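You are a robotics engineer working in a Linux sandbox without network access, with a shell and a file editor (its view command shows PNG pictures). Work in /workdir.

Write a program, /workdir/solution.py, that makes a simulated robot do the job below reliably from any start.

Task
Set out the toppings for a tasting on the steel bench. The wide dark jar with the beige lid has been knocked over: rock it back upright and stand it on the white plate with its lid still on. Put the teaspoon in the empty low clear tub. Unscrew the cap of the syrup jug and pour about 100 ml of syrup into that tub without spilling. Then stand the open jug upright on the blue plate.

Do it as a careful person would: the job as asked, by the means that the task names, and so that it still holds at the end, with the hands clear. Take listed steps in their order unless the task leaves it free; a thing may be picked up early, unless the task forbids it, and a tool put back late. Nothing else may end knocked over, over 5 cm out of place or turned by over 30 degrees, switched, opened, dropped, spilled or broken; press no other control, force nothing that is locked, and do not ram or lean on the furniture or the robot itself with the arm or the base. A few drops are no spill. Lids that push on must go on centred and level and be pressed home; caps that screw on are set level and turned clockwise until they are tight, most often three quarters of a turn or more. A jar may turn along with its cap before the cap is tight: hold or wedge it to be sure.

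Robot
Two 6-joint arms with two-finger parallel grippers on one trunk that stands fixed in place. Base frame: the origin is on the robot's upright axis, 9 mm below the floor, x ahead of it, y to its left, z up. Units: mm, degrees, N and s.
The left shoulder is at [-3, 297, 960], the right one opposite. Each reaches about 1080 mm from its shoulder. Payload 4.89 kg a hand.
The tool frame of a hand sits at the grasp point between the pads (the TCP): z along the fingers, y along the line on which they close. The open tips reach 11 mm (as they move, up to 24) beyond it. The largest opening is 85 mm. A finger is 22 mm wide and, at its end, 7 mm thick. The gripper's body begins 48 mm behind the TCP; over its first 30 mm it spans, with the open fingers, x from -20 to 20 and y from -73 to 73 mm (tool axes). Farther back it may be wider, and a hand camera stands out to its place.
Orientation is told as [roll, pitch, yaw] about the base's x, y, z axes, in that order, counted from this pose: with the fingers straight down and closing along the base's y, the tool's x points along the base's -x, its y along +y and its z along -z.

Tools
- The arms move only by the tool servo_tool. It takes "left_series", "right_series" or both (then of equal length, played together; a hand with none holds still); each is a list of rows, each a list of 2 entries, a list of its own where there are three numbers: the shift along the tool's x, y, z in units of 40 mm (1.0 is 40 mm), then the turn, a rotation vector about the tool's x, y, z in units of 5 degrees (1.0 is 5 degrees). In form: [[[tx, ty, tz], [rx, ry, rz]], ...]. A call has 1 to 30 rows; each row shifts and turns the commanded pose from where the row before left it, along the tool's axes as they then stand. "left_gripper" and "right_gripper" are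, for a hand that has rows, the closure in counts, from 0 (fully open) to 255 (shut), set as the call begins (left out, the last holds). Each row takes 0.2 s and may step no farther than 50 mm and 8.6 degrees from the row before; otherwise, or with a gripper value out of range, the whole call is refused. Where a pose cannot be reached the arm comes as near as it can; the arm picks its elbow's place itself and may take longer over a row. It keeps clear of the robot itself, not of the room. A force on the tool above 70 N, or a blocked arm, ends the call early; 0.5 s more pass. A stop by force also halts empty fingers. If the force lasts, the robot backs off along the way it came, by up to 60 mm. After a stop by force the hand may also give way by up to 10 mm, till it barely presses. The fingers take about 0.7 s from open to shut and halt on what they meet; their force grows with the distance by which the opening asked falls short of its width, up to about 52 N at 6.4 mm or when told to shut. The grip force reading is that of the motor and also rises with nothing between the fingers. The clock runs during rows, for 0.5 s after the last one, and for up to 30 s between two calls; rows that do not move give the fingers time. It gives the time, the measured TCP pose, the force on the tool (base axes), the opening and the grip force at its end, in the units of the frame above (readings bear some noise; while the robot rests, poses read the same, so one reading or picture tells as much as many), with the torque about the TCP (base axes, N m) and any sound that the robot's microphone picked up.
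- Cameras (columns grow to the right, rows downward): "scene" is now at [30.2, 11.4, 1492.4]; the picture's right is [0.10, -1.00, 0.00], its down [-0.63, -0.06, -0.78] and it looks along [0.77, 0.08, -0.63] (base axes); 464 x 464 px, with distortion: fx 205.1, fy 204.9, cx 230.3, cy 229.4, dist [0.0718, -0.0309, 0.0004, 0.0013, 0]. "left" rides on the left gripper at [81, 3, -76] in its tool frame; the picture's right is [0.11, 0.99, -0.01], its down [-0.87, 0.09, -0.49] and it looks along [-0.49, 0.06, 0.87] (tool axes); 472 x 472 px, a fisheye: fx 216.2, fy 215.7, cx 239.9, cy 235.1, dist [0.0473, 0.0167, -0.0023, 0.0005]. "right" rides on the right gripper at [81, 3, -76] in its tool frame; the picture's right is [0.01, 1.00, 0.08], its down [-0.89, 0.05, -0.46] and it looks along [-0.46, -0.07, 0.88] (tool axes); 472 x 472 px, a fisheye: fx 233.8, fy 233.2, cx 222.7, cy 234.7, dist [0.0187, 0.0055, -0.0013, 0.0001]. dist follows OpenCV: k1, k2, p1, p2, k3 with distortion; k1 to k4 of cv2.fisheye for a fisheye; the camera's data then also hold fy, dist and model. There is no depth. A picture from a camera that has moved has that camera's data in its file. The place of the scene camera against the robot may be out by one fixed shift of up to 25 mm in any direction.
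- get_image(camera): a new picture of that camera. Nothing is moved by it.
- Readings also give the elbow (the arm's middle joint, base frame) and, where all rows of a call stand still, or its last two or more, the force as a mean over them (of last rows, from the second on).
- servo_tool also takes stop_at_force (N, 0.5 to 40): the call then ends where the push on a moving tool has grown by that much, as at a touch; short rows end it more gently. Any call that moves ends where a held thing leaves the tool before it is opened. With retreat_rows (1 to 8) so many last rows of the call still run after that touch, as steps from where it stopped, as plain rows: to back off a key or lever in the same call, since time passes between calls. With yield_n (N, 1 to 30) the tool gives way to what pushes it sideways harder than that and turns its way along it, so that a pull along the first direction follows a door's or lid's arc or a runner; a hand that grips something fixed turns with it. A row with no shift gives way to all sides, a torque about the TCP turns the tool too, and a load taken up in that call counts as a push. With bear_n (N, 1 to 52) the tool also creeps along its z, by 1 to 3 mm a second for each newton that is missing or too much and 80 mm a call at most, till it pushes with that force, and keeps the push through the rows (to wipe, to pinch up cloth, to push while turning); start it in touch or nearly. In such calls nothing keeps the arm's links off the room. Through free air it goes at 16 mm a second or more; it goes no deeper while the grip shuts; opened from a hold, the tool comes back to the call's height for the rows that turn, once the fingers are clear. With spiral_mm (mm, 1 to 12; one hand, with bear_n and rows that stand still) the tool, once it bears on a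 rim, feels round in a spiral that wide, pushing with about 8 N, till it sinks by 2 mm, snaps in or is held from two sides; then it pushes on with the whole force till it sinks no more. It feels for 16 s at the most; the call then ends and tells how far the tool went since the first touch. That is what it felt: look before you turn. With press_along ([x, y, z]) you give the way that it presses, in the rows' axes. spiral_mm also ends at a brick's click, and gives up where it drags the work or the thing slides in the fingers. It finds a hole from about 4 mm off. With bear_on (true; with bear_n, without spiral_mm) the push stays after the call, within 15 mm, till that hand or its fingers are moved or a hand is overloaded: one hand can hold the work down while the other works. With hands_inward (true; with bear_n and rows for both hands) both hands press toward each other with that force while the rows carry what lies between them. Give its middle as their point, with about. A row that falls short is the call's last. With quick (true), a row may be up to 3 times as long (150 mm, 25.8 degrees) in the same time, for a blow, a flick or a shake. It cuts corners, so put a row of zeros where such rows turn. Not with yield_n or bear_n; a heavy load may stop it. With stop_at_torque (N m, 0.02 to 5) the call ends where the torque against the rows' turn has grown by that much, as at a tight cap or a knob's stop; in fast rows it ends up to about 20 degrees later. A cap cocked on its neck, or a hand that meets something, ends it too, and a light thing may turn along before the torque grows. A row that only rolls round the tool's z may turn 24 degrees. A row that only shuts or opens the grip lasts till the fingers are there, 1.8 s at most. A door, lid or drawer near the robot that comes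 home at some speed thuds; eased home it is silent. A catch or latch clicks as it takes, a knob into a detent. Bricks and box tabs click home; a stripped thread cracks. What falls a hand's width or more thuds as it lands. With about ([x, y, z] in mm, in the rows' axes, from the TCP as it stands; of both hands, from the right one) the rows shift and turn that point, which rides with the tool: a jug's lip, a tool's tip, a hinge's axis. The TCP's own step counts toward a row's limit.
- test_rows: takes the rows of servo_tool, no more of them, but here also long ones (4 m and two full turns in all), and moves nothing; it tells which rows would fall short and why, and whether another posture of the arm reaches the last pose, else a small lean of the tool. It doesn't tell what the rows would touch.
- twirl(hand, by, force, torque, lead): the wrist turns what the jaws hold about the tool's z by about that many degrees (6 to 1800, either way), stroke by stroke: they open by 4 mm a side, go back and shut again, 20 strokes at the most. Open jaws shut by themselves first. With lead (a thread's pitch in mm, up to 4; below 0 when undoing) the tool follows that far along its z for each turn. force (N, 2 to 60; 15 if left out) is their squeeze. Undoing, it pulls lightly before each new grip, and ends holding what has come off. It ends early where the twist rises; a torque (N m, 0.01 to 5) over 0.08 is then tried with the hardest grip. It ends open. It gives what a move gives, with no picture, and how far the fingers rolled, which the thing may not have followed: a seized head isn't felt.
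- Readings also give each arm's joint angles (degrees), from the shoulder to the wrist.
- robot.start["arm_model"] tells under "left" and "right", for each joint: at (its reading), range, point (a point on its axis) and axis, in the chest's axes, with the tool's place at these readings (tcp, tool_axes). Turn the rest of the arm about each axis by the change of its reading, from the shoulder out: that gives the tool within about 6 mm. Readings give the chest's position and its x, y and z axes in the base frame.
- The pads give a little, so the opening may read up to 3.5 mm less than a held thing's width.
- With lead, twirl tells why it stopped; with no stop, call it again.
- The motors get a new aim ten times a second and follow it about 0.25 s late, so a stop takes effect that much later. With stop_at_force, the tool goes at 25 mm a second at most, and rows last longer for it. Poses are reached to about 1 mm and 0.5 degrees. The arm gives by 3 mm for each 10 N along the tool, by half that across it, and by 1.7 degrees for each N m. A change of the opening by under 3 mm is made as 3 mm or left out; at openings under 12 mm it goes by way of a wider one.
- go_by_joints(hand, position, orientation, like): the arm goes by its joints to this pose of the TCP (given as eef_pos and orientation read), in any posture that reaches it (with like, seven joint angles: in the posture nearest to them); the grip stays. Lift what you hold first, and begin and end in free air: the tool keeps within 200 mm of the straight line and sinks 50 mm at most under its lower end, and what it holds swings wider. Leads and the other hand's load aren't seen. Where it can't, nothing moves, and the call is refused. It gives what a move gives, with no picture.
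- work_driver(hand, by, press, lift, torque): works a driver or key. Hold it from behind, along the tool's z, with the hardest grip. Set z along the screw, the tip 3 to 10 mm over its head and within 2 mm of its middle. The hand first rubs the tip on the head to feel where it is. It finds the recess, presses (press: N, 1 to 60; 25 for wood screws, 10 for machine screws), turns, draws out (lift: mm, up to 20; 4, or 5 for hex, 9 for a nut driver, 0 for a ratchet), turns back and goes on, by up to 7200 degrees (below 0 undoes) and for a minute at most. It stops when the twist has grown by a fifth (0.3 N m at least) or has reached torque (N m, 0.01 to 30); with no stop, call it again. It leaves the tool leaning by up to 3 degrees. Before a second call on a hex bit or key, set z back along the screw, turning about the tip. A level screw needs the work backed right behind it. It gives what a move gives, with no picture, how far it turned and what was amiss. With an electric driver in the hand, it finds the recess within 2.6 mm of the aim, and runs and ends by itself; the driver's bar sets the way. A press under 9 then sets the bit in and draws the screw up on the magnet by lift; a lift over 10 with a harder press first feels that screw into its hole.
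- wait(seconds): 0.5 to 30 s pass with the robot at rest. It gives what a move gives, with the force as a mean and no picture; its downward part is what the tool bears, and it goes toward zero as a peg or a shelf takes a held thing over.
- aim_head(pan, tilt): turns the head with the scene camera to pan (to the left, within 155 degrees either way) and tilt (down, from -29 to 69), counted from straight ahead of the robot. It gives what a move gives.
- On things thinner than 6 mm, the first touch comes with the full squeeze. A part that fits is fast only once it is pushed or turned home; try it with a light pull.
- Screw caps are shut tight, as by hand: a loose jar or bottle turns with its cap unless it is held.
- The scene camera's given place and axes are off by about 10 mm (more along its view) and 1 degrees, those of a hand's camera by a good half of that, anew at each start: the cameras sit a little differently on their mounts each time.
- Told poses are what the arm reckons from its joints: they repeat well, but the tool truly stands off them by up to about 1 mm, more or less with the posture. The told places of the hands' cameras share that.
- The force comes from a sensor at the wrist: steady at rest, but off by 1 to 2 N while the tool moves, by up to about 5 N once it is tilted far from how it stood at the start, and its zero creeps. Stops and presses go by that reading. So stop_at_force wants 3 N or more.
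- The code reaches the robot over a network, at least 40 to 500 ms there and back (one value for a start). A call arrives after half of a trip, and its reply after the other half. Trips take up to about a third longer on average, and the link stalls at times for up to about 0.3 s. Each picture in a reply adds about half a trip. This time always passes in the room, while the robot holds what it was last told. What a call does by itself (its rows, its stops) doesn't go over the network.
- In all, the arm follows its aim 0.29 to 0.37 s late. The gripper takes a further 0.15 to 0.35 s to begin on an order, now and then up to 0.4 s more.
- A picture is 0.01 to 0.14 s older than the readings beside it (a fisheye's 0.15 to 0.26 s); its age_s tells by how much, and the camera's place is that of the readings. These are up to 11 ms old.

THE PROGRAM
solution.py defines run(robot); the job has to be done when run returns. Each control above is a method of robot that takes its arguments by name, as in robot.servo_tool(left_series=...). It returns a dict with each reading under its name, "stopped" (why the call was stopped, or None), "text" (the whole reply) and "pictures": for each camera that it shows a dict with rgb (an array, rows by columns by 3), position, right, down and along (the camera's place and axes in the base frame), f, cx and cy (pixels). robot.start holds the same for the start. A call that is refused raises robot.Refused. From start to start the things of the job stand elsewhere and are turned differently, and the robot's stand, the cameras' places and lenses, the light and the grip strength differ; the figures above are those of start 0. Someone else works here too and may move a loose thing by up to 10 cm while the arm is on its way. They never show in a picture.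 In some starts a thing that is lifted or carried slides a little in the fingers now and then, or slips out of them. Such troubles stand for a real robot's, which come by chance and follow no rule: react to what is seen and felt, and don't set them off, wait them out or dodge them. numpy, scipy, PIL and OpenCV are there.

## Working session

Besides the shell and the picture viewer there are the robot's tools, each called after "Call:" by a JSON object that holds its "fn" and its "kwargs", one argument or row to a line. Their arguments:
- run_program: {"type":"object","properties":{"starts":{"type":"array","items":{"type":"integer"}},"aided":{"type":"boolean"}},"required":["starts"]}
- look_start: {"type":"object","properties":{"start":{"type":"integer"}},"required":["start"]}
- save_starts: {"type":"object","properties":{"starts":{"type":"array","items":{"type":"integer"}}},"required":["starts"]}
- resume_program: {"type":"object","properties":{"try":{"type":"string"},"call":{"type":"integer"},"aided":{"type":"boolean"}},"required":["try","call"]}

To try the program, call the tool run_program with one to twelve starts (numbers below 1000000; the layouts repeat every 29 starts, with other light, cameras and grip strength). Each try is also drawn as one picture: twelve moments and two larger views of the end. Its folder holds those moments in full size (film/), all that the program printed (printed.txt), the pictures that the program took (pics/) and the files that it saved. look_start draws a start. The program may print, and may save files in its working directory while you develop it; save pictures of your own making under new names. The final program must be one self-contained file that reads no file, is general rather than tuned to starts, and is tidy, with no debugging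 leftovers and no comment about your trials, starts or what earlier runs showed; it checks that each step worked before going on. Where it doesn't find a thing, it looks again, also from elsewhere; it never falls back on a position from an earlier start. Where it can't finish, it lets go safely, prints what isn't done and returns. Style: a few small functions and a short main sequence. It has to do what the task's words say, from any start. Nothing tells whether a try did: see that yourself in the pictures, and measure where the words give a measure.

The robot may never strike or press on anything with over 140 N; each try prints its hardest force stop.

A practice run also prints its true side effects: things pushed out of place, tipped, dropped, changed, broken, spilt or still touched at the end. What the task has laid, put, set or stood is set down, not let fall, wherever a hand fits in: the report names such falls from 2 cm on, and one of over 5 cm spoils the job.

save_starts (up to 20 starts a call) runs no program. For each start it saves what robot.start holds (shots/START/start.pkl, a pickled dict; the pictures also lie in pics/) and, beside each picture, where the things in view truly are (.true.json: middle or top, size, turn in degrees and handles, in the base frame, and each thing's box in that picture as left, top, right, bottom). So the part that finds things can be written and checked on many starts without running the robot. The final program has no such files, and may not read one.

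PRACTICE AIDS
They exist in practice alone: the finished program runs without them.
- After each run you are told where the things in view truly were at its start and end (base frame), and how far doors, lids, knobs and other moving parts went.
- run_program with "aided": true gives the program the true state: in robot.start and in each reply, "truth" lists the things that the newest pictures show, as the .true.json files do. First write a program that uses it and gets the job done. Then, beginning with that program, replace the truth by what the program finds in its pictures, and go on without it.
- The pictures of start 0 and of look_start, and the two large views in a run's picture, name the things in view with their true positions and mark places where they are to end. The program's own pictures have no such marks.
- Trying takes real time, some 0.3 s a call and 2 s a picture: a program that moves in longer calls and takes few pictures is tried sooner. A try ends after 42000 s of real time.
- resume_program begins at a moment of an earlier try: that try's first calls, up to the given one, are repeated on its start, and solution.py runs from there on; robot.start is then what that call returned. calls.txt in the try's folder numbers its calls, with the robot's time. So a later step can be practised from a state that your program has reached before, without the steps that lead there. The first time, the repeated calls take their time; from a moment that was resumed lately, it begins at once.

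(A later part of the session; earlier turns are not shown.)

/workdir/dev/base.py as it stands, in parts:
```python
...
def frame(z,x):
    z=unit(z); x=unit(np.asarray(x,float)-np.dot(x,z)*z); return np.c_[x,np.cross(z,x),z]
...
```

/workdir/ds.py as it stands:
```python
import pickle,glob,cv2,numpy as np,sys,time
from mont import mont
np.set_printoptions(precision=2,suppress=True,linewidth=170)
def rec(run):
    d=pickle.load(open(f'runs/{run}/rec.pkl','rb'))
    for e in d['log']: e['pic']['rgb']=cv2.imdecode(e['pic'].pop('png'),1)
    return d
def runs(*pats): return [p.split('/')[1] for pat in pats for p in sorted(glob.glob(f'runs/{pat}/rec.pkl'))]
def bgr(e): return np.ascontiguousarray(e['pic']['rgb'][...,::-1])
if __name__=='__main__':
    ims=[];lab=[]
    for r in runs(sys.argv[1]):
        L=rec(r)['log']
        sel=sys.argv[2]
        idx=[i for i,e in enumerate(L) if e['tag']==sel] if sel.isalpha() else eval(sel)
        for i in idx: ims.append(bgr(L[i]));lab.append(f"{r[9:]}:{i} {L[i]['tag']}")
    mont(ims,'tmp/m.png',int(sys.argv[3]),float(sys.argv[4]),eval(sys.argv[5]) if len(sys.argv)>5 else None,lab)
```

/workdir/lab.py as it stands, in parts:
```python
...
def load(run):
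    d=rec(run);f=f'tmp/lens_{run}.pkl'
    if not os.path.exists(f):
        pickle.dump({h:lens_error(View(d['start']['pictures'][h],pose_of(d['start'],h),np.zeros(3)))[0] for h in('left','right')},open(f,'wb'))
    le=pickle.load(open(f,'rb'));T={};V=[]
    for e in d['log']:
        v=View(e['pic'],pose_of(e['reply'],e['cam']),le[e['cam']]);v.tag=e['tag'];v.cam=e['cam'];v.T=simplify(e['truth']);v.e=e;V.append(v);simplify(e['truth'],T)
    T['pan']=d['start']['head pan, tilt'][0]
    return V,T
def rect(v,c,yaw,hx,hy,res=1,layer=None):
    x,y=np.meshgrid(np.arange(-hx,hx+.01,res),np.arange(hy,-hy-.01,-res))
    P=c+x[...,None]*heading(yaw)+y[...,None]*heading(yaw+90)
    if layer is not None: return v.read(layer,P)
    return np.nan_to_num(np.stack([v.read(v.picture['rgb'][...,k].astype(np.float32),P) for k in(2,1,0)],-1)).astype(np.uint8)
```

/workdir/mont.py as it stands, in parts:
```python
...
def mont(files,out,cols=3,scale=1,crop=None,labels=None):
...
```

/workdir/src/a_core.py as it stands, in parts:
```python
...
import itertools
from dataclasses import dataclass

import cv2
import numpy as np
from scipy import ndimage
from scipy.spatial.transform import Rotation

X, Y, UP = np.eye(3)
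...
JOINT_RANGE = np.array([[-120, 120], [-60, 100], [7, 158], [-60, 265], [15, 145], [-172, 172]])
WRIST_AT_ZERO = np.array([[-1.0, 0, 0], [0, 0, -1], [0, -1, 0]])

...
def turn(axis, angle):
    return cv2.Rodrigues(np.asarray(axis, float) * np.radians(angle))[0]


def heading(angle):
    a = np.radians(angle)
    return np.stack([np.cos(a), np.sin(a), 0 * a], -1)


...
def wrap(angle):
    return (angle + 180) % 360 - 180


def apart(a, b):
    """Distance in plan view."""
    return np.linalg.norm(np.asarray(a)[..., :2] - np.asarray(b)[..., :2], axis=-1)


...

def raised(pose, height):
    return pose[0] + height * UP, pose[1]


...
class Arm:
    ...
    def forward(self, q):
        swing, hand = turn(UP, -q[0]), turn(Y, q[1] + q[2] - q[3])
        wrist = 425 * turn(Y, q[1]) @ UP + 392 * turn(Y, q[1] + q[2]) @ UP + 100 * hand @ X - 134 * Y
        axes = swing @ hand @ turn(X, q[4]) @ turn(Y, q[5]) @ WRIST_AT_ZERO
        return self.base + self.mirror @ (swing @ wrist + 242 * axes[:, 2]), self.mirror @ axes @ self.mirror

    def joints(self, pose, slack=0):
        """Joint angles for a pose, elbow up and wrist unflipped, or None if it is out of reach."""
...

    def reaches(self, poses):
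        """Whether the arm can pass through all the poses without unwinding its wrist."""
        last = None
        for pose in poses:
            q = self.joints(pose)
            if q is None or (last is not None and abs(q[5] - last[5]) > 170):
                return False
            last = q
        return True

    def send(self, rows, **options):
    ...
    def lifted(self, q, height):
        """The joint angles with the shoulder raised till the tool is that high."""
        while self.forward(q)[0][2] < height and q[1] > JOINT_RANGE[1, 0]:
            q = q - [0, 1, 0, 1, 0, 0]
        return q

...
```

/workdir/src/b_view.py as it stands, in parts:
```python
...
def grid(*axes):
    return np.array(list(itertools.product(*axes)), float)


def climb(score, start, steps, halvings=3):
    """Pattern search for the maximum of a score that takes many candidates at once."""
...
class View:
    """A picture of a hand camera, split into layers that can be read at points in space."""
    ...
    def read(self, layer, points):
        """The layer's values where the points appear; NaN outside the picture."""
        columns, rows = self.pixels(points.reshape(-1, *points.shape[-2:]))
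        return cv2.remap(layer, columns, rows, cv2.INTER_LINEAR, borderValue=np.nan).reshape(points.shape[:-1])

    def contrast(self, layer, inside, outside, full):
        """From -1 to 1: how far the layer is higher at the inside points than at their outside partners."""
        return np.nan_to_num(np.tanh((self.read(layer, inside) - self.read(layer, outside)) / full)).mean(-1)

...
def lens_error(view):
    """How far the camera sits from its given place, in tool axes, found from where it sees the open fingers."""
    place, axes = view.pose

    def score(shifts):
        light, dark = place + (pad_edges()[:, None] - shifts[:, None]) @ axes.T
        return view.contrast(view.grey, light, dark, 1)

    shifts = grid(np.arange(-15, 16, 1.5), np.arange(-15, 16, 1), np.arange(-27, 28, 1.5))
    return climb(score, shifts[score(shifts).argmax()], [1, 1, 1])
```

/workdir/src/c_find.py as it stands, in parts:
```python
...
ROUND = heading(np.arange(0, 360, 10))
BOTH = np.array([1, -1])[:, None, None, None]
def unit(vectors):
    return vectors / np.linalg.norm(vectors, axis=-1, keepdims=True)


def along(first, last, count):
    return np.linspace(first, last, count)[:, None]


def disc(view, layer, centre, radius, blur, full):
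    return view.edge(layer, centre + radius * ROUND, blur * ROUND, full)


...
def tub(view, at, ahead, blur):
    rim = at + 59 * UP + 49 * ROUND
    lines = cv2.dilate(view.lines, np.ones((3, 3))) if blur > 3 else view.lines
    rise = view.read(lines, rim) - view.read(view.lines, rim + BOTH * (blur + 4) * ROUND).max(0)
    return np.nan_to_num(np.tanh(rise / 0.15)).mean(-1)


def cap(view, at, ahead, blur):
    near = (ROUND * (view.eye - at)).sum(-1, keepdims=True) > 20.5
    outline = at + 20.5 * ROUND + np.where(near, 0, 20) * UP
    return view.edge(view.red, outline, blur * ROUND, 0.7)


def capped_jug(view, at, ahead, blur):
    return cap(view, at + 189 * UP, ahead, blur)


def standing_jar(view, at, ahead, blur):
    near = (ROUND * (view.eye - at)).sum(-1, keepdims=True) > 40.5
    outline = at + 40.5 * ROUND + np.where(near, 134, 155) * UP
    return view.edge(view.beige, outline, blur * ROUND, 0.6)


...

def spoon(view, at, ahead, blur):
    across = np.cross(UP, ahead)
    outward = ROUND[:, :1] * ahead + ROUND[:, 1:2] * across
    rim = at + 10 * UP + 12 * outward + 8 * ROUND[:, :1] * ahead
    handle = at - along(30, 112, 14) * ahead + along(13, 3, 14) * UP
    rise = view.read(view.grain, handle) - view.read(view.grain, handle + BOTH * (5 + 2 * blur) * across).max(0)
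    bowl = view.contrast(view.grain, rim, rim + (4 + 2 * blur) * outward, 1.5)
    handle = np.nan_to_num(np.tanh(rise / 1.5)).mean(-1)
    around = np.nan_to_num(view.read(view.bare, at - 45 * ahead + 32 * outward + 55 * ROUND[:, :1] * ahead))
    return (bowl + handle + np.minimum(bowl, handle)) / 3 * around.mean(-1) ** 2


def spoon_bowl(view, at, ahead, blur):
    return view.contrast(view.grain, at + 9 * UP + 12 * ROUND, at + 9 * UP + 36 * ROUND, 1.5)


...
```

View /workdir/tmp/m.png

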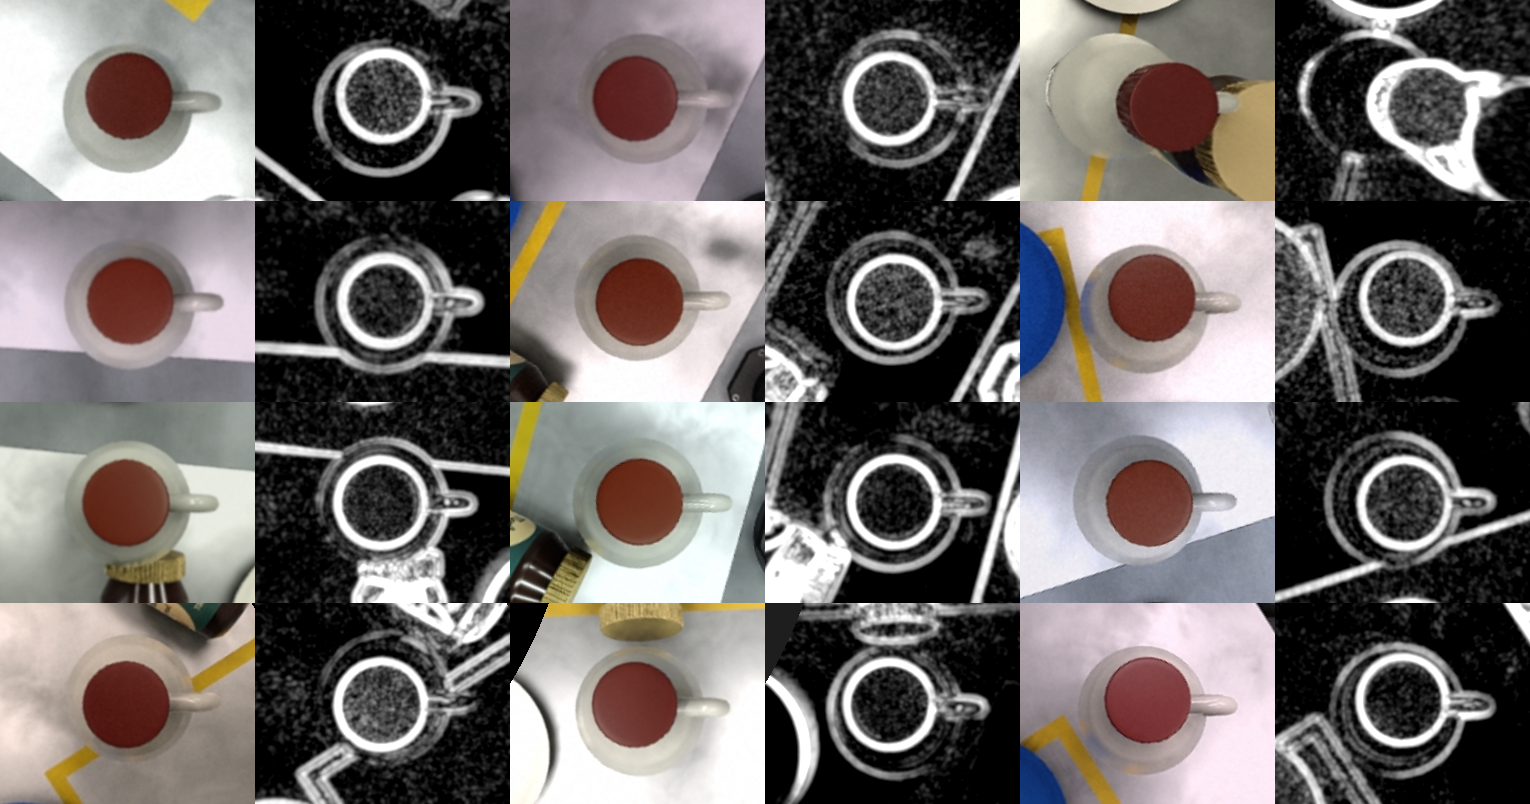

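```bash
cd /workdir && cat dev/oj.py; cat > tmp/t5.py <<'EOF'
exec(open('lab.py').read())
S=pickle.load(open('runs/026_start21/shots.pkl','rb'))
print([(i,s['tag']) for i,s in enumerate(S)])
mont([np.ascontiguousarray(S[i]['rgb'][...,::-1]) for i in(0,3,5,8,11,14)],'tmp/m.png',3,1)
EOF
python3 tmp/t5.py; cat runs/026_start21/printed.txt | cut -c1-220 | head -70
```

```text
def open_jug(b,h,st,yaw2,spot):
    ax,yaw=jug_truth(b);z0=ax[2];st=np.r_[st,z0];spot=np.r_[spot,z0+30]
    b.move('left',(np.array([400,450,1250]),DOWN))
    dy=(yaw2-yaw+180)%360-180
    a=(yaw+dy/2+90)%180-90-dy/2
    R=turn(UP,a)@DOWN;cap=ax+[0,0,216]
    b.move(h,(np.r_[b.pose(h)[0][:2],1200],DOWN),(cap+[0,0,50],R),(cap,R),step=30)
    b.grip(h,255);c2=st+[0,0,216]
    b.move(h,(cap+[0,0,10],R),*[(cap+(c2-cap)*t+[0,0,10],turn(UP,a+dy*t)@DOWN) for t in(.5,1)],step=20)
    print('RES weight',b.do('wait',seconds=1)['right_mean force'])
    a+=dy;b.move(h,(c2,turn(UP,a)@DOWN),step=5)
    b.move(h,(c2-[0,0,10],turn(UP,a)@DOWN),(c2-[0,0,10],turn(UP,a+25)@DOWN),(c2,turn(UP,a+25)@DOWN),step=4,ang=3);a+=25
    for k in range(2):
        b.grip(h,90);c=c2+[0,0,2*k]
        b.move(h,*[(c,turn(UP,t)@DOWN) for t in np.linspace(a,-100,6)],ang=20)
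        b.grip(h,255);b.move(h,*[(c+[0,0,(t+100)/100],turn(UP,t)@DOWN) for t in np.linspace(-100,110,6)],ang=15);a=110
        tr(b,'jug')
    R=turn(UP,a)@DOWN
    b.move(h,(c2+[0,0,40],R),(spot+[0,0,230],R),(spot+[0,0,15],R));b.move(h,(spot-[0,0,12],R),step=3,stop_at_force=4)
    b.grip(h,60);b.move(h,(spot+[0,0,300],R),grip=0);tr(b,'jug');b.shot('scene');b.do('wait',seconds=.5)
[(0, ''), (1, ''), (2, 30), (3, 40), (4, 55), (5, 70), (6, 76), (7, 80), (8, '80 end'), (9, 'back'), (10, 82), (11, '82 end'), (12, 'back'), (13, 83), (14, '83 end'), (15, 'back'), (16, '')]
RES weight [-0.27, 0.11, -11.31]
    maple syrup jug [719.0, -107.0, 947.0] 114.0 0 {}
    jug cap [720.0, -111.0, 1045.0] -15.0 0 {}
    maple syrup jug [719.0, -107.0, 947.0] 114.0 0 {}
    jug cap [720.0, -110.0, 1046.0] -165.0 0 {}
STOPPED stopped in row 3 (right hand): the force on the tool changed by as much as was asked; the commanded 
    maple syrup jug [720.0, -101.0, 947.0] 113.0 0 {}
    jug cap [711.0, -206.0, 854.0] -166.0 0 {}
[array([ 32.15,  40.83,  58.71,  90.51, 134.28, -77.17])]
zero -0.27
W -11.77
   tilt 21 113.0 hinge in jug: z 177.9 n 43.7 lip [ 755.95 -191.06 1075.52] [([777.0, -395.0, 874.0], 0), ([711.0, -206.0, 854.0], 0)]
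W -11.62
   tilt 21 110.0 hinge in jug: z 178.3 n 43.7 lip [ 721.95 -242.06 1075.52] [([777.0, -395.0, 874.0], 0), ([711.0, -206.0, 854.0], 0)]
3 -10.79
1 -11.51
-1 -10.29
-3 -4.51
-5 1.95
30 right t 94.3 [707.7, -203.6, 1072.9] [0.2, 15.1, 110.2] F [-0.3, 0.2, -0.6] T [-0.01, 0.01, -0.01] open 9.9 gf 19.8 
   tilt 28 110.0 hinge in jug: z 178.0 n 43.6 lip [ 730.5  -267.81 1058.11] [([777.0, -395.0, 874.0], 0), ([711.0, -206.0, 854.0], 0)]
40 right t 98.1 [719.4, -236.7, 1069.1] [0.0, 4.9, 110.1] F [-0.3, 0.0, 3.1] T [0.19, 0.05, 0.0] open 9.9 gf 20.1 
   tilt 38 110.0 hinge in jug: z 177.7 n 44.5 lip [ 741.97 -298.11 1042.46] [([777.0, -395.0, 874.0], 0), ([711.0, -206.0, 854.0], 0)]
55 right t 102.9 [736.7, -285.2, 1051.8] [0.0, -9.9, 109.7] F [0.8, -1.8, 2.7] T [0.22, 0.05, 0.0] open 9.9 gf 19.9 
   tilt 53 110.0 hinge in jug: z 177.9 n 43.5 lip [ 756.11 -337.23 1009.71] [([777.0, -395.0, 874.0], 0), ([711.0, -206.0, 854.0], 0)]
70 right t 107.4 [751.5, -323.9, 1022.3] [0.1, -9.8, 109.7] F [0.0, -2.6, 0.1] T [0.17, -0.02, 0.02] open 9.9 gf 19.5 
   tilt 69 109.0 hinge in jug: z 176.1 n 43.7 lip [ 767.18 -367.66  966.06] [([777.0, -395.0, 874.0], 0), ([711.0, -206.0, 854.0], 0)]
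76 right t 111.2 [754.1, -333.5, 1007.0] [0.1, -9.8, 109.7] F [0.5, -2.5, -1.3] T [0.17, 0.01, -0.01] open 9.9 gf 19.4 
   tilt 75 109.0 hinge in jug: z 176.2 n 42.4 lip [ 768.63 -371.9   947.21] [([777.0, -395.0, 874.0], 0), ([710.0, -203.0, 854.0], 0)]
80 right t 115.2 [755.8, -337.1, 996.3] [0.1, -9.8, 109.8] F [0.4, -2.6, -1.9] T [0.15, 0.03, 0.05] open 9.9 gf 19.8 
   tilt 79 109.0 hinge in jug: z 175.4 n 42.2 lip [ 768.72 -373.13  933.93] [([777.0, -395.0, 874.0], 0), ([708.0, -200.0, 854.0], 0)]
W -11.15 -11.15
   tilt 22 110.0 hinge in jug: z 177.3 n 44.3 lip [ 722.47 -243.51 1073.54] [([777.0, -395.0, 874.0], 0), ([712.0, -209.0, 854.0], 0)]
82 right t 167.1 [756.5, -338.8, 989.9] [0.2, -9.8, 110.2] F [0.7, -2.7, -2.3] T [0.14, 0.0, 0.02] open 9.9 gf 19.7 
   tilt 82 111.0 hinge in jug: z 174.3 n 42.4 lip [ 769.67 -373.    925.46] [([777.0, -395.0, 874.0], 0), ([708.0, -199.0, 854.0], 0)]
W -10.55 -10.58
   tilt 22 110.0 hinge in jug: z 177.3 n 43.9 lip [ 722.47 -243.51 1073.54] [([777.0, -395.0, 874.0], 0), ([712.0, -210.0, 854.0], 0)]
83 right t 219.1 [756.2, -339.6, 987.2] [0.0, -9.9, 110.2] F [0.1, -2.7, -2.0] T [0.22, -0.06, 0.0] open 9.9 gf 19.4 
   tilt 83 111.0 hinge in jug: z 175.5 n 42.8 lip [ 768.63 -371.89  921.64] [([777.0, -395.0, 874.0], 0), ([707.0, -200.0, 854.0], 0)]
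W -10.37 -10.41
   tilt 22 110.0 hinge in jug: z 177.6 n 44.3 lip [ 722.47 -243.51 1072.54] [([777.0, -395.0, 874.0], 0), ([712.0, -211.0, 854.0], 0)]
down right t 258.6 [701.0, -56.3, 1030.2] [0.0, 45.0, 112.9] F [0.1, 0.0, -2.8] T [-0.26, -0.12, -0.03] open 9.9 gf 19.4 
zero -0.34
   tilt 0 113.0 hinge in jug: z 177.0 n 41.8 lip [ 726.84 -117.79 1049.5 ] [([777.0, -395.0, 874.0], 0), ([712.0, -211.0, 854.0], 0)]
```

View /workdir/tmp/m.png

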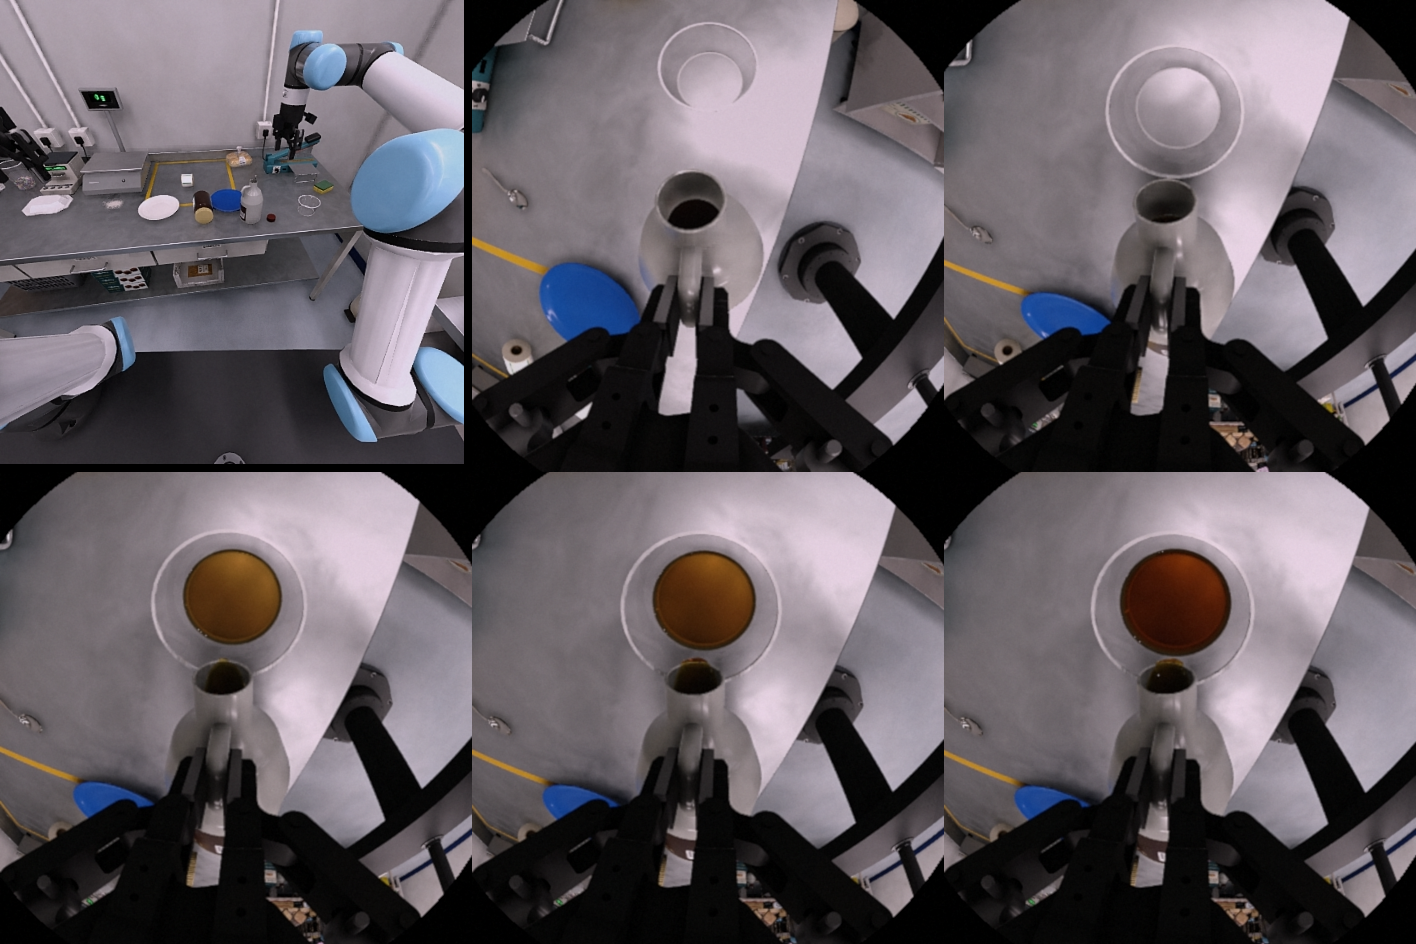

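```bash
cd /workdir && cat > tmp/t5.py <<'EOF'
exec(open('lab.py').read())
S=pickle.load(open('runs/026_start21/shots.pkl','rb'));le=pickle.load(open('tmp/lens_031_start21.pkl','rb'))['right'];print(le)
ims=[]
for i in(5,6,7,8,9,10,11,12,13,14,15):
    v=View(S[i],S[i]['right_pose'],le)
    c,s=climb(lambda c:tub(v,c[:,None],None,1),[777,-395,844],[2,2,2],5)
    o=[]
    for layer,full in((v.grey,-3),):
        d,q=climb(lambda d:disc(v,layer,np.c_[d[:,:2],0*d[:,0]+844+15][:,None],d[:,2,None,None],1,full),[*c[:2],42],[1,1,1],5);o+=[d,round(q,2)]
    print(i,S[i]['tag'],'eye',v.eye-[777,-395,844],'rim',c,round(s,2),*o)
    if i in(7,8,11,13,14,15):ims.append(rect(v,np.r_[c[:2],859],0,55,55,.3))
mont(ims,'tmp/m.png',3,1)
EOF
python3 tmp/t5.py
```

```text
[-1.    7.75 -1.12]
5 70 eye [ -7.26 -18.36 242.59] rim [ 776.06 -394.12  848.31] 0.7 [ 773.81 -394.25   43.5 ] 0.01
6 76 eye [ -4.06 -27.56 227.59] rim [ 776.5  -394.19  848.12] 0.56 [ 774.28 -395.16   43.69] 0.01
7 80 eye [ -2.46 -31.37 216.99] rim [ 776.   -394.56  847.  ] 0.53 [ 774.06 -395.19   43.56] 0.01
8 80 end eye [ -2.76 -30.37 216.29] rim [ 775.94 -394.44  846.94] 0.53 [ 776.47 -394.31   40.  ] 0.24
9 back eye [ -6.95 -17.82 241.89] rim [ 775.81 -394.25  847.5 ] 0.68 [ 776.16 -393.88   40.06] 0.22
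10 82 eye [ -1.25 -32.82 210.21] rim [ 776.12 -394.56  847.06] 0.49 [ 776.06 -394.19   40.44] 0.26
11 82 end eye [ -1.04 -32.23 210.21] rim [ 776.19 -394.31  847.94] 0.49 [ 776.53 -394.06   40.69] 0.27
12 back eye [ -6.25 -16.93 241.7 ] rim [ 776.25 -393.62  847.81] 0.69 [ 776.66 -392.97   40.84] 0.25
13 83 eye [ -1.55 -33.72 207.39] rim [ 776.25 -394.56  847.38] 0.51 [ 776.38 -393.56   41.41] 0.28
14 83 end eye [ -1.55 -33.03 207.18] rim [ 776.12 -394.69  847.12] 0.51 [ 776.38 -392.59   43.34] 0.32
15 back eye [ -6.75 -17.22 241.27] rim [ 775.69 -394.    847.69] 0.69 [ 776.25 -392.59   43.53] 0.27
```

View /workdir/tmp/m.png

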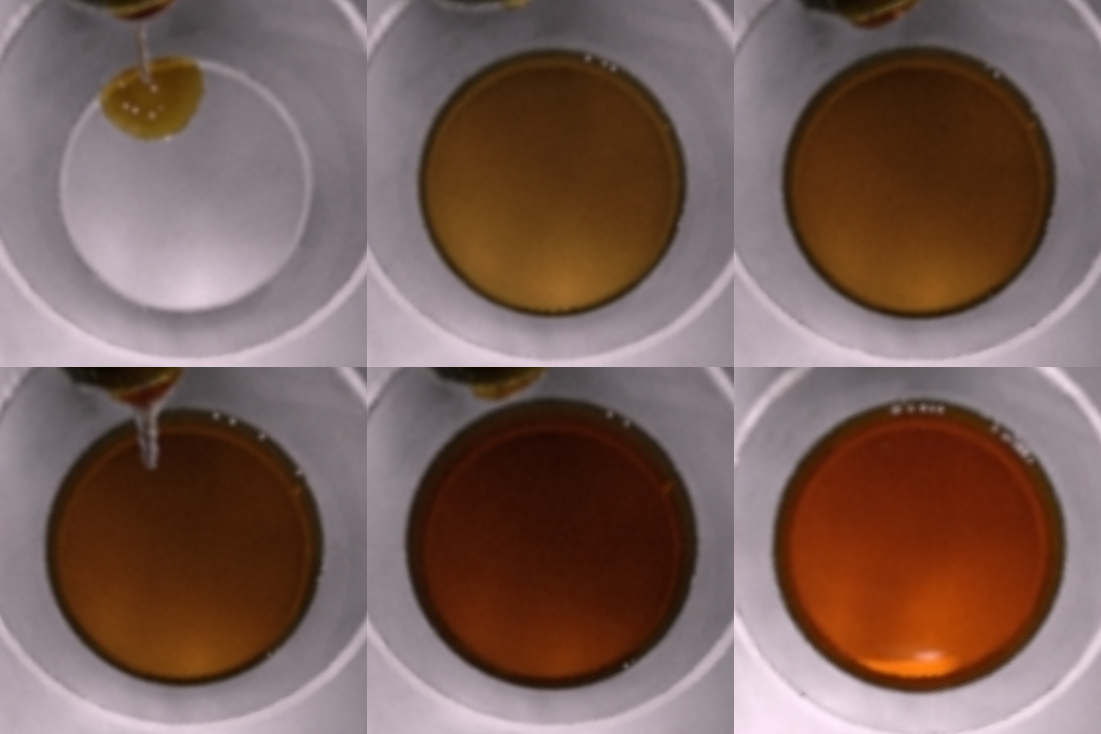

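```bash
cd /workdir && cat > tmp/t5.py <<'EOF'
exec(open('lab.py').read())
S=pickle.load(open('runs/026_start21/shots.pkl','rb'));le=pickle.load(open('tmp/lens_031_start21.pkl','rb'))['right']
for i in(6,7,8,9,10,11,12,13,14,15):
    v=View(S[i],S[i]['right_pose'],le)
    print(i,S[i]['tag'],rect(v,np.array([776,-394,859.]),0,10,10,1).reshape(-1,3).mean(0)[::-1])
print(S[14]['truth'])
print({str(t)[:150] for r in runs('031_start16') for e in rec(r)['log'] for t in e['truth'] if 'foot_top_z' not in t})
EOF
python3 tmp/t5.py; grep -h -E "^W|zero|RES" runs/02[2-5]_start21/printed.txt | cut -c1-150 | head -40
```

```text
6 76 [145.05 133.84 141.17]
7 80 [141.18 130.3  137.34]
8 80 end [88.12 50.72 16.87]
9 back [103.92  64.88  21.99]
10 82 [89.71 43.93  2.3 ]
11 82 end [79.54 40.1  11.4 ]
12 back [115.92  63.85  18.38]
13 83 [72.3  32.2   8.02]
14 83 end [60.65 19.27  4.98]
15 back [128.71  41.65   6.78]
[{'name': 'hazelnut spread jar', 'centre': [758.0, 125.0, 890.0], 'size': [92.0, 92.0, 155.0], 'yaw': -80.0, 'tilt': 90, 'foot_top_z': [837.0, 942.0]}, {'name': 'side plate', 'centre': [791.0, 351.0, 854.0], 'size': [200.0, 197.0, 20.0], 'yaw': -163.0, 'tilt': 0, 'foot_top_z': [844.0, 864.0]}, {'name': 'maple syrup jug', 'centre': [733.0, -274.0, 929.0], 'size': [108.0, 98.0, 205.0], 'yaw': 111.0, 'tilt': 83, 'foot_top_z': [863.0, 995.0]}, {'name': 'portion tub', 'centre': [777.0, -395.0, 874.0], 'size': [100.0, 98.0, 60.0], 'yaw': -111.0, 'tilt': 0, 'foot_top_z': [844.0, 905.0]}, {'name': 'side plate', 'centre': [848.0, 1.0, 854.0], 'size': [200.0, 197.0, 20.0], 'yaw': -80.0, 'tilt': 0, 'foot_top_z': [844.0, 864.0]}, {'name': 'teaspoon', 'centre': [1061.0, -160.0, 851.0], 'size': [140.0, 29.0, 14.0], 'yaw': 169.0, 'tilt': 0, 'foot_top_z': [844.0, 858.0], 'handles': [[1080.0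, -164.0, 851.0]]}, {'name': 'jug cap', 'centre': [707.0, -200.0, 854.0], 'size': [41.0, 41.0, 20.0], 'yaw': -166.0, 'tilt': 0, 'foot_top_z': [844.0, 864.0]}, {'name': 'sponge', 'centre': [968.0, -542.0, 860.0], 'corners': [[968.0, -488.0, 847.0], [918.0, -521.0, 847.0], [967.0, -596.0, 873.0], [1017.0, -563.0, 847.0]], 'top_z': 876.0}, {'name': 'sealer time dial', 'centre': [1135.0, -303.0, 874.0], 'handles': [[1133.0, -303.0, 874.0]], 'moves': 'turns', 'axis': [0.99, 0.12, 0.0], 'pivot': [1143.0, -302.0, 874.0], 'now': 0.0, 'shut_open': [0.0, 180.0]}]
{"{'name': 'sealer time dial', 'centre': [443.0, -1126.0, 885.0], 'handles': [[442.0, -1125.0, 885.0]], 'moves': 'turns', 'axis': [0.65, -0.76, 0.0], 'p", "{'name': 'shop scale tare button', 'centre': [1080.0, -501.0, 919.0], 'handles': [[1079.0, -500.0, 921.0]], 'moves': 'slides', 'axis': [0.33, -0.39, -", "{'name': 'sample drawer', 'centre': [571.0, -588.0, 731.0], 'handles': [[447.0, -442.0, 745.0]], 'moves': 'slides', 'axis': [-0.65, 0.76, 0.0], 'now':", "{'name': 'sealer arm', 'centre': [378.0, -1249.0, 1005.0], 'handles': [[326.0, -1294.0, 1061.0]], 'moves': 'turns', 'axis': [0.65, -0.76, 0.0], 'pivot", "{'name': 'sponge', 'centre': [98.0, -1140.0, 871.0], 'corners': [[144.0, -1112.0, 872.0], [54.0, -1108.0, 884.0], [52.0, -1168.0, 858.0], [141.0, -117"}
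RES weight [-0.27, -0.39, -11.56]
zero [-0.25 -0.25 -0.27 -0.3  -0.25]
zero -0.25
```

```bash
cd /workdir && python3 - <<'EOF'
s=open('src/a_core.py').read()
s=s.replace('''def raised(pose, height):
    return pose[0] + height * UP, pose[1]
''','''def shifted(pose, shift):
    return pose[0] + shift, pose[1]


def upright(at, yaw):
    return at, turn(UP, yaw)


def within(frame, pose):
    """A pose given in a thing's own frame, put in the base frame."""
    return frame[0] + frame[1] @ pose[0], frame[1] @ pose[1]
''')
s=s.replace("from scipy import ndimage\n","")
s=s.replace('''    def reaches(self, poses):
        """Whether the arm can pass through all the poses without unwinding its wrist."""
        last = None
        for pose in poses:
            q = self.joints(pose)
            if q is None or (last is not None and abs(q[5] - last[5]) > 170):
                return False
            last = q
        return True
''','''    def balls(self, q, opening):
        """Spheres (x, y, z, radius) that enclose the hand, the wrist and the forearm."""
        place, axes = self.forward(q)
        finger = np.array([[0, opening / 2 + 6, 10, 13], [0, opening / 2 + 12, -20, 17], [0, 50, -60, 25]])
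        hand = np.vstack([finger, finger * [1, -1, 1, 1], HAND_BALLS])
        hand[:, :3] = place + hand[:, :3] @ axes.T
        elbow, forearm = 425 * turn(Y, q[1]) @ UP, 392 * turn(Y, q[1] + q[2]) @ UP
        arm = elbow + [0.5 * forearm, 0.75 * forearm, forearm, forearm - 134 * Y]
        return np.vstack([hand, np.c_[self.base + arm @ (self.mirror @ turn(UP, -q[0])).T, [50, 50, 65, 65]]])
''')
s=s.replace('''WRIST_AT_ZERO =''','''HAND_BALLS = [[0, 0, -95, 42], [0, 0, -160, 45], [0, 0, -242, 65], [75, 0, -95, 32]]
WRIST_AT_ZERO =''')
s=s.replace('''till the tool is that high."""
        while self.forward(q)[0][2] < height and''','''till all of the hand and wrist is that high."""
        while (self.balls(q, OPEN) @ [0, 0, 1, -1]).min() < height and''')
s=s.replace("STILL =","OPEN = 85\nSTILL =")
open('src/a_core.py','w').write(s)

s=open('src/b_view.py').read()
s=s.replace("[1, 1, 1])","[1, 1, 1])[0]")
open('src/b_view.py','w').write(s)
s=open('lab.py').read()
s=s.replace("np.zeros(3)))[0] for","np.zeros(3))) for").replace("[a-c]_","[a-z]_")
open('lab.py','w').write(s)

s=open('src/c_find.py').read()
a=s.index('def capped_jug');b=s.index('def standing_jar')
s=s[:a]+'''def jug_cap(view, at, ahead, blur):
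    return cap(view, at + 189 * UP, ahead, blur)


def jug_mouth(view, at, ahead, blur):
    return disc(view, view.grey, at + 205 * UP, 15, blur, -0.4)


def jug_handle(view, at, ahead, blur):
    bar, across = at + 183 * UP + along(28, 46, 10) * ahead, BOTH * np.cross(UP, ahead)

    def edges(offset):
        step = view.read(view.grey, bar + (offset + 2) * across) - view.read(view.grey, bar + (offset - 2) * across)
        return np.tanh(abs(step) / 0.06)

    pale = np.hypot(view.read(view.red, bar), view.read(view.yellow, bar)) < 0.25
    return np.nan_to_num(pale * (view.read(view.grey, bar) > 4.3) * edges(4.5).min(0) - edges(13).min(0)).mean(-1)


def capped_jug(view, at, ahead, blur):
    return jug_cap(view, at, ahead, blur) + 0.1 * jug_handle(view, at, ahead, blur)


def open_jug(view, at, ahead, blur):
    return jug_mouth(view, at, ahead, blur) + 0.1 * jug_handle(view, at, ahead, blur)


'''+s[b:]
a=s.index('def spoon(');b=s.index('def spoon_bowl')
s=s[:a]+'''def spoon_shape(view, at, ahead, blur):
    across = unit(np.cross(UP, ahead))
    up, outward = np.cross(ahead, across), ROUND[:, :1] * ahead + ROUND[:, 1:2] * across
    rim = at + 10 * up + 12 * outward + 8 * ROUND[:, :1] * ahead
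    stem = at - along(30, 112, 14) * ahead + along(13, 3, 14) * up
    rise = view.read(view.grain, stem) - view.read(view.grain, stem + BOTH * (5 + 2 * blur) * across).max(0)
    bowl = view.contrast(view.grain, rim, rim + (4 + 2 * blur) * outward, 1.5)
    handle = np.nan_to_num(np.tanh(rise / 1.5)).mean(-1)
    return (bowl + handle + np.minimum(bowl, handle)) / 3


def spoon(view, at, ahead, blur):
    around = at + (87 * ROUND[:, :1] - 45) * ahead + 32 * ROUND[:, 1:2] * np.cross(UP, ahead)
    return spoon_shape(view, at, ahead, blur) * np.nan_to_num(view.read(view.bare, around)).mean(-1) ** 2


def tub_with_spoon(view, at, ahead, blur):
    leaning = spoon_shape(view, at + 14 * ahead + 8 * UP, 0.8 * ahead - 0.6 * UP, blur)
    return tub(view, at, ahead, blur) + 0.1 * leaning


'''+s[b:]
s+='''

@dataclass
class Kind:
    looks: Callable     # its score
    cue: Callable       # a score that needs no direction; the same function for a round thing
    blur: float         # the step at which the cue still finds it
    sure: float         # the least score that counts as found
    sight: tuple        # how to look at it: height to aim at, distance, pitch
    posts: list         # upright cylinders that enclose it: how far ahead, height, radius


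JUG_POSTS = [(0, 150, 49), (0, 210, 22), (42, 190, 14)]
KINDS = {
    "white plate": Kind(white_plate, white_plate, 20, 0.4, (0, 360, 58), [(0, 20, 100)]),
    "blue plate": Kind(blue_plate, blue_plate, 20, 0.35, (0, 360, 58), [(0, 20, 100)]),
    "lying jar": Kind(lying_jar, jar_lid, 12, 0.4, (46, 290, 70), [(20, 92, 50), (65, 92, 50), (110, 92, 52)]),
    "jar": Kind(standing_jar, standing_jar, 12, 0.5, (150, 230, 75), [(0, 156, 46)]),
    "spoon": Kind(spoon, spoon_bowl, 6, 0.45, (0, 300, 66), [(0, 14, 23), (-45, 14, 15), (-100, 10, 17)]),
    "tub": Kind(tub, tub, 6, 0.6, (30, 300, 58), [(0, 61, 51)]),
    "tub with spoon": Kind(tub_with_spoon, tub, 6, 0.6, (30, 300, 58), [(0, 61, 51), (-62, 92, 16)]),
    "jug": Kind(capped_jug, jug_cap, 8, 0.5, (205, 200, 90), JUG_POSTS),
    "open jug": Kind(open_jug, jug_mouth, 4, 0.5, (205, 200, 90), JUG_POSTS),
    "cap": Kind(cap, cap, 8, 0.4, (10, 300, 75), [(0, 20, 21)]),
}


def scorer(view, looks, level, blur):
    """A score function for rows of (x, y, yaw)."""
    def score(guesses):
        return np.concatenate([looks(view, (part * [1, 1, 0] + level * UP)[:, None], heading(part[:, 2:]), blur)
                               for part in np.array_split(guesses, len(guesses) // 2000 + 1)])
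    return score


def fit(view, kind, guess, level):
    """Refine a guess (x, y, yaw). Returns the score, the place and the yaw."""
    fine = max(1.2, np.linalg.norm(view.eye - [*guess[:2], level + kind.sight[0]]) / 140)
    for blur in (max(kind.blur / 2, fine), fine):
        steps = [blur, blur, blur * (kind.looks is not kind.cue)]
        guess, score = climb(scorer(view, kind.looks, level, blur), guess, steps, 2)
    return score, np.array([*guess[:2], level]), guess[2]


def search(view, kind, near, radius, count):
    """The fits at the likeliest few places around a point."""
    span = np.arange(-radius, radius, kind.blur)
    guesses = grid(span, span, [0]) + near * [1, 1, 0]
    cues, fits = scorer(view, kind.cue, near[2], kind.blur)(guesses), []
    for _ in range(count):
        guess = guesses[cues.argmax()]
        cues[apart(guesses, guess) < 40] = -np.inf
        if kind.looks is not kind.cue:
            guess, _ = climb(scorer(view, kind.cue, near[2], kind.blur / 3), guess, [kind.blur / 2] * 2 + [0], 2)
            span = np.arange(-2, 3) * kind.blur
            turned = guess + grid(span, span, np.arange(0, 360, 4))
            guess = turned[scorer(view, kind.looks, near[2], kind.blur / 2)(turned).argmax()]
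        fits.append(fit(view, kind, guess, near[2]))
    return fits
'''
open('src/c_find.py','w').write(s)
s=open('src/a_core.py').read()
s=s.replace("from dataclasses import dataclass\n","from dataclasses import dataclass\nfrom typing import Callable\n")
open('src/a_core.py','w').write(s)
EOF
cat > tmp/t6.py <<'EOF'
exec(open('lab.py').read())
for r in runs('031_*'):
    V,T=load(r);z0=T['z0'];print(r[9:],end=' ')
    for n,k,i in(('spoon','spoon',3),('spoon','spoon',4),('tub','tub',5),('jug','jug',6),('jar','lying jar',7),('jar','jar',7),('white','white plate',8)):
        p,yaw=T[n][:2];p=np.r_[p[:2],z0]
        if n=='spoon':p=p+47*heading(yaw)
        F=search(V[i],KINDS[k],p+[3,-2,0],250,5)
        g=max([f for f in F if apart(f[1],p)<15]+[(0,p,yaw)],key=lambda f:f[0]);b=max([f[0] for f in F if apart(f[1],p)>=15]+[0])
        print(k[:5],'%2d/%2d %.1f'%(g[0]*100,b*100,apart(g[1],p)),'%4d'%wrap(g[2]-yaw) if k in('spoon','jug','lying jar') else '',end='| ')
    print()
EOF
time python3 tmp/t6.py
```

```text
16 spoon 66/27 1.2    3| spoon 78/23 2.6    0| tub 92/26 0.2 | jug 67/20 0.4   -6| lying 56/21 0.5    0| jar  0/13 0.0 | white 85/15 0.7 | 
21 spoon 75/25 1.6    0| spoon 81/10 2.2   -1| tub 96/44 1.6 | jug 59/20 0.9   -1| lying 55/14 2.7   -2| jar  0/13 0.0 | white 90/16 4.3 | 
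25 spoon 78/24 3.0    0| spoon 84/32 1.5    1| tub 93/39 3.0 | jug 59/23 1.6  129| lying  0/27 0.0    0| jar 71/20 2.4 | white 83/16 2.2 | 
39 spoon 67/16 3.9    0| spoon 70/23 3.0    0| tub 97/29 3.2 | jug 67/21 0.9   -1| lying 53/10 3.1    1| jar  0/13 0.0 | white 89/ 5 3.7 | 
58 spoon 73/27 2.6   -3| spoon 85/29 1.9    0| tub 87/32 1.8 | jug 67/23 0.8    0| lying 52/21 4.0    1| jar  0/16 0.0 | white 82/14 4.8 | 
59 spoon 68/19 3.8   -1| spoon 82/39 2.9    0| tub 94/37 1.6 | jug 66/19 0.6    2| lying 56/19 2.9    1| jar  0/22 0.0 | white 87/16 4.4 | 
60 spoon 59/17 11.1   -3| spoon 86/36 3.6    0| tub 90/35 3.1 | jug 61/28 0.4    1| lying 51/20 2.6    1| jar  0/19 0.0 | white 87/17 0.6 | 
61 spoon 71/38 2.9    3| spoon 81/32 0.5    1| tub 94/ 9 0.8 | jug 72/20 0.5   -3| lying 58/25 3.2    1| jar  0/23 0.0 | white 78/13 2.7 | 
62 spoon 72/38 4.5   -3| spoon 88/40 2.3    0| tub 92/38 1.5 | jug 66/21 1.4    0| lying 52/22 3.4    1| jar  0/14 0.0 | white 88/10 3.7 | 
63 spoon 78/23 1.8    0| spoon 87/26 1.4    0| tub 98/33 1.8 | jug 72/18 0.6 -137| lying 50/ 0 3.0    1| jar  0/12 0.0 | white 88/ 0 2.8 | 
64 spoon 83/33 4.5    0| spoon 85/34 5.8    1| tub 96/35 4.0 | jug 60/27 2.0    0| lying 58/11 1.6    0| jar  0/22 0.0 | white 84/17 0.2 | 
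71 spoon 67/14 5.2    1| spoon 88/30 3.2    0| tub 95/28 2.3 | jug 67/19 1.2    2| lying 52/26 3.6   -1| jar  0/19 0.0 | white 82/11 3.6 | 
real	0m8.176s
user	0m15.193s
sys	0m0.139s
```

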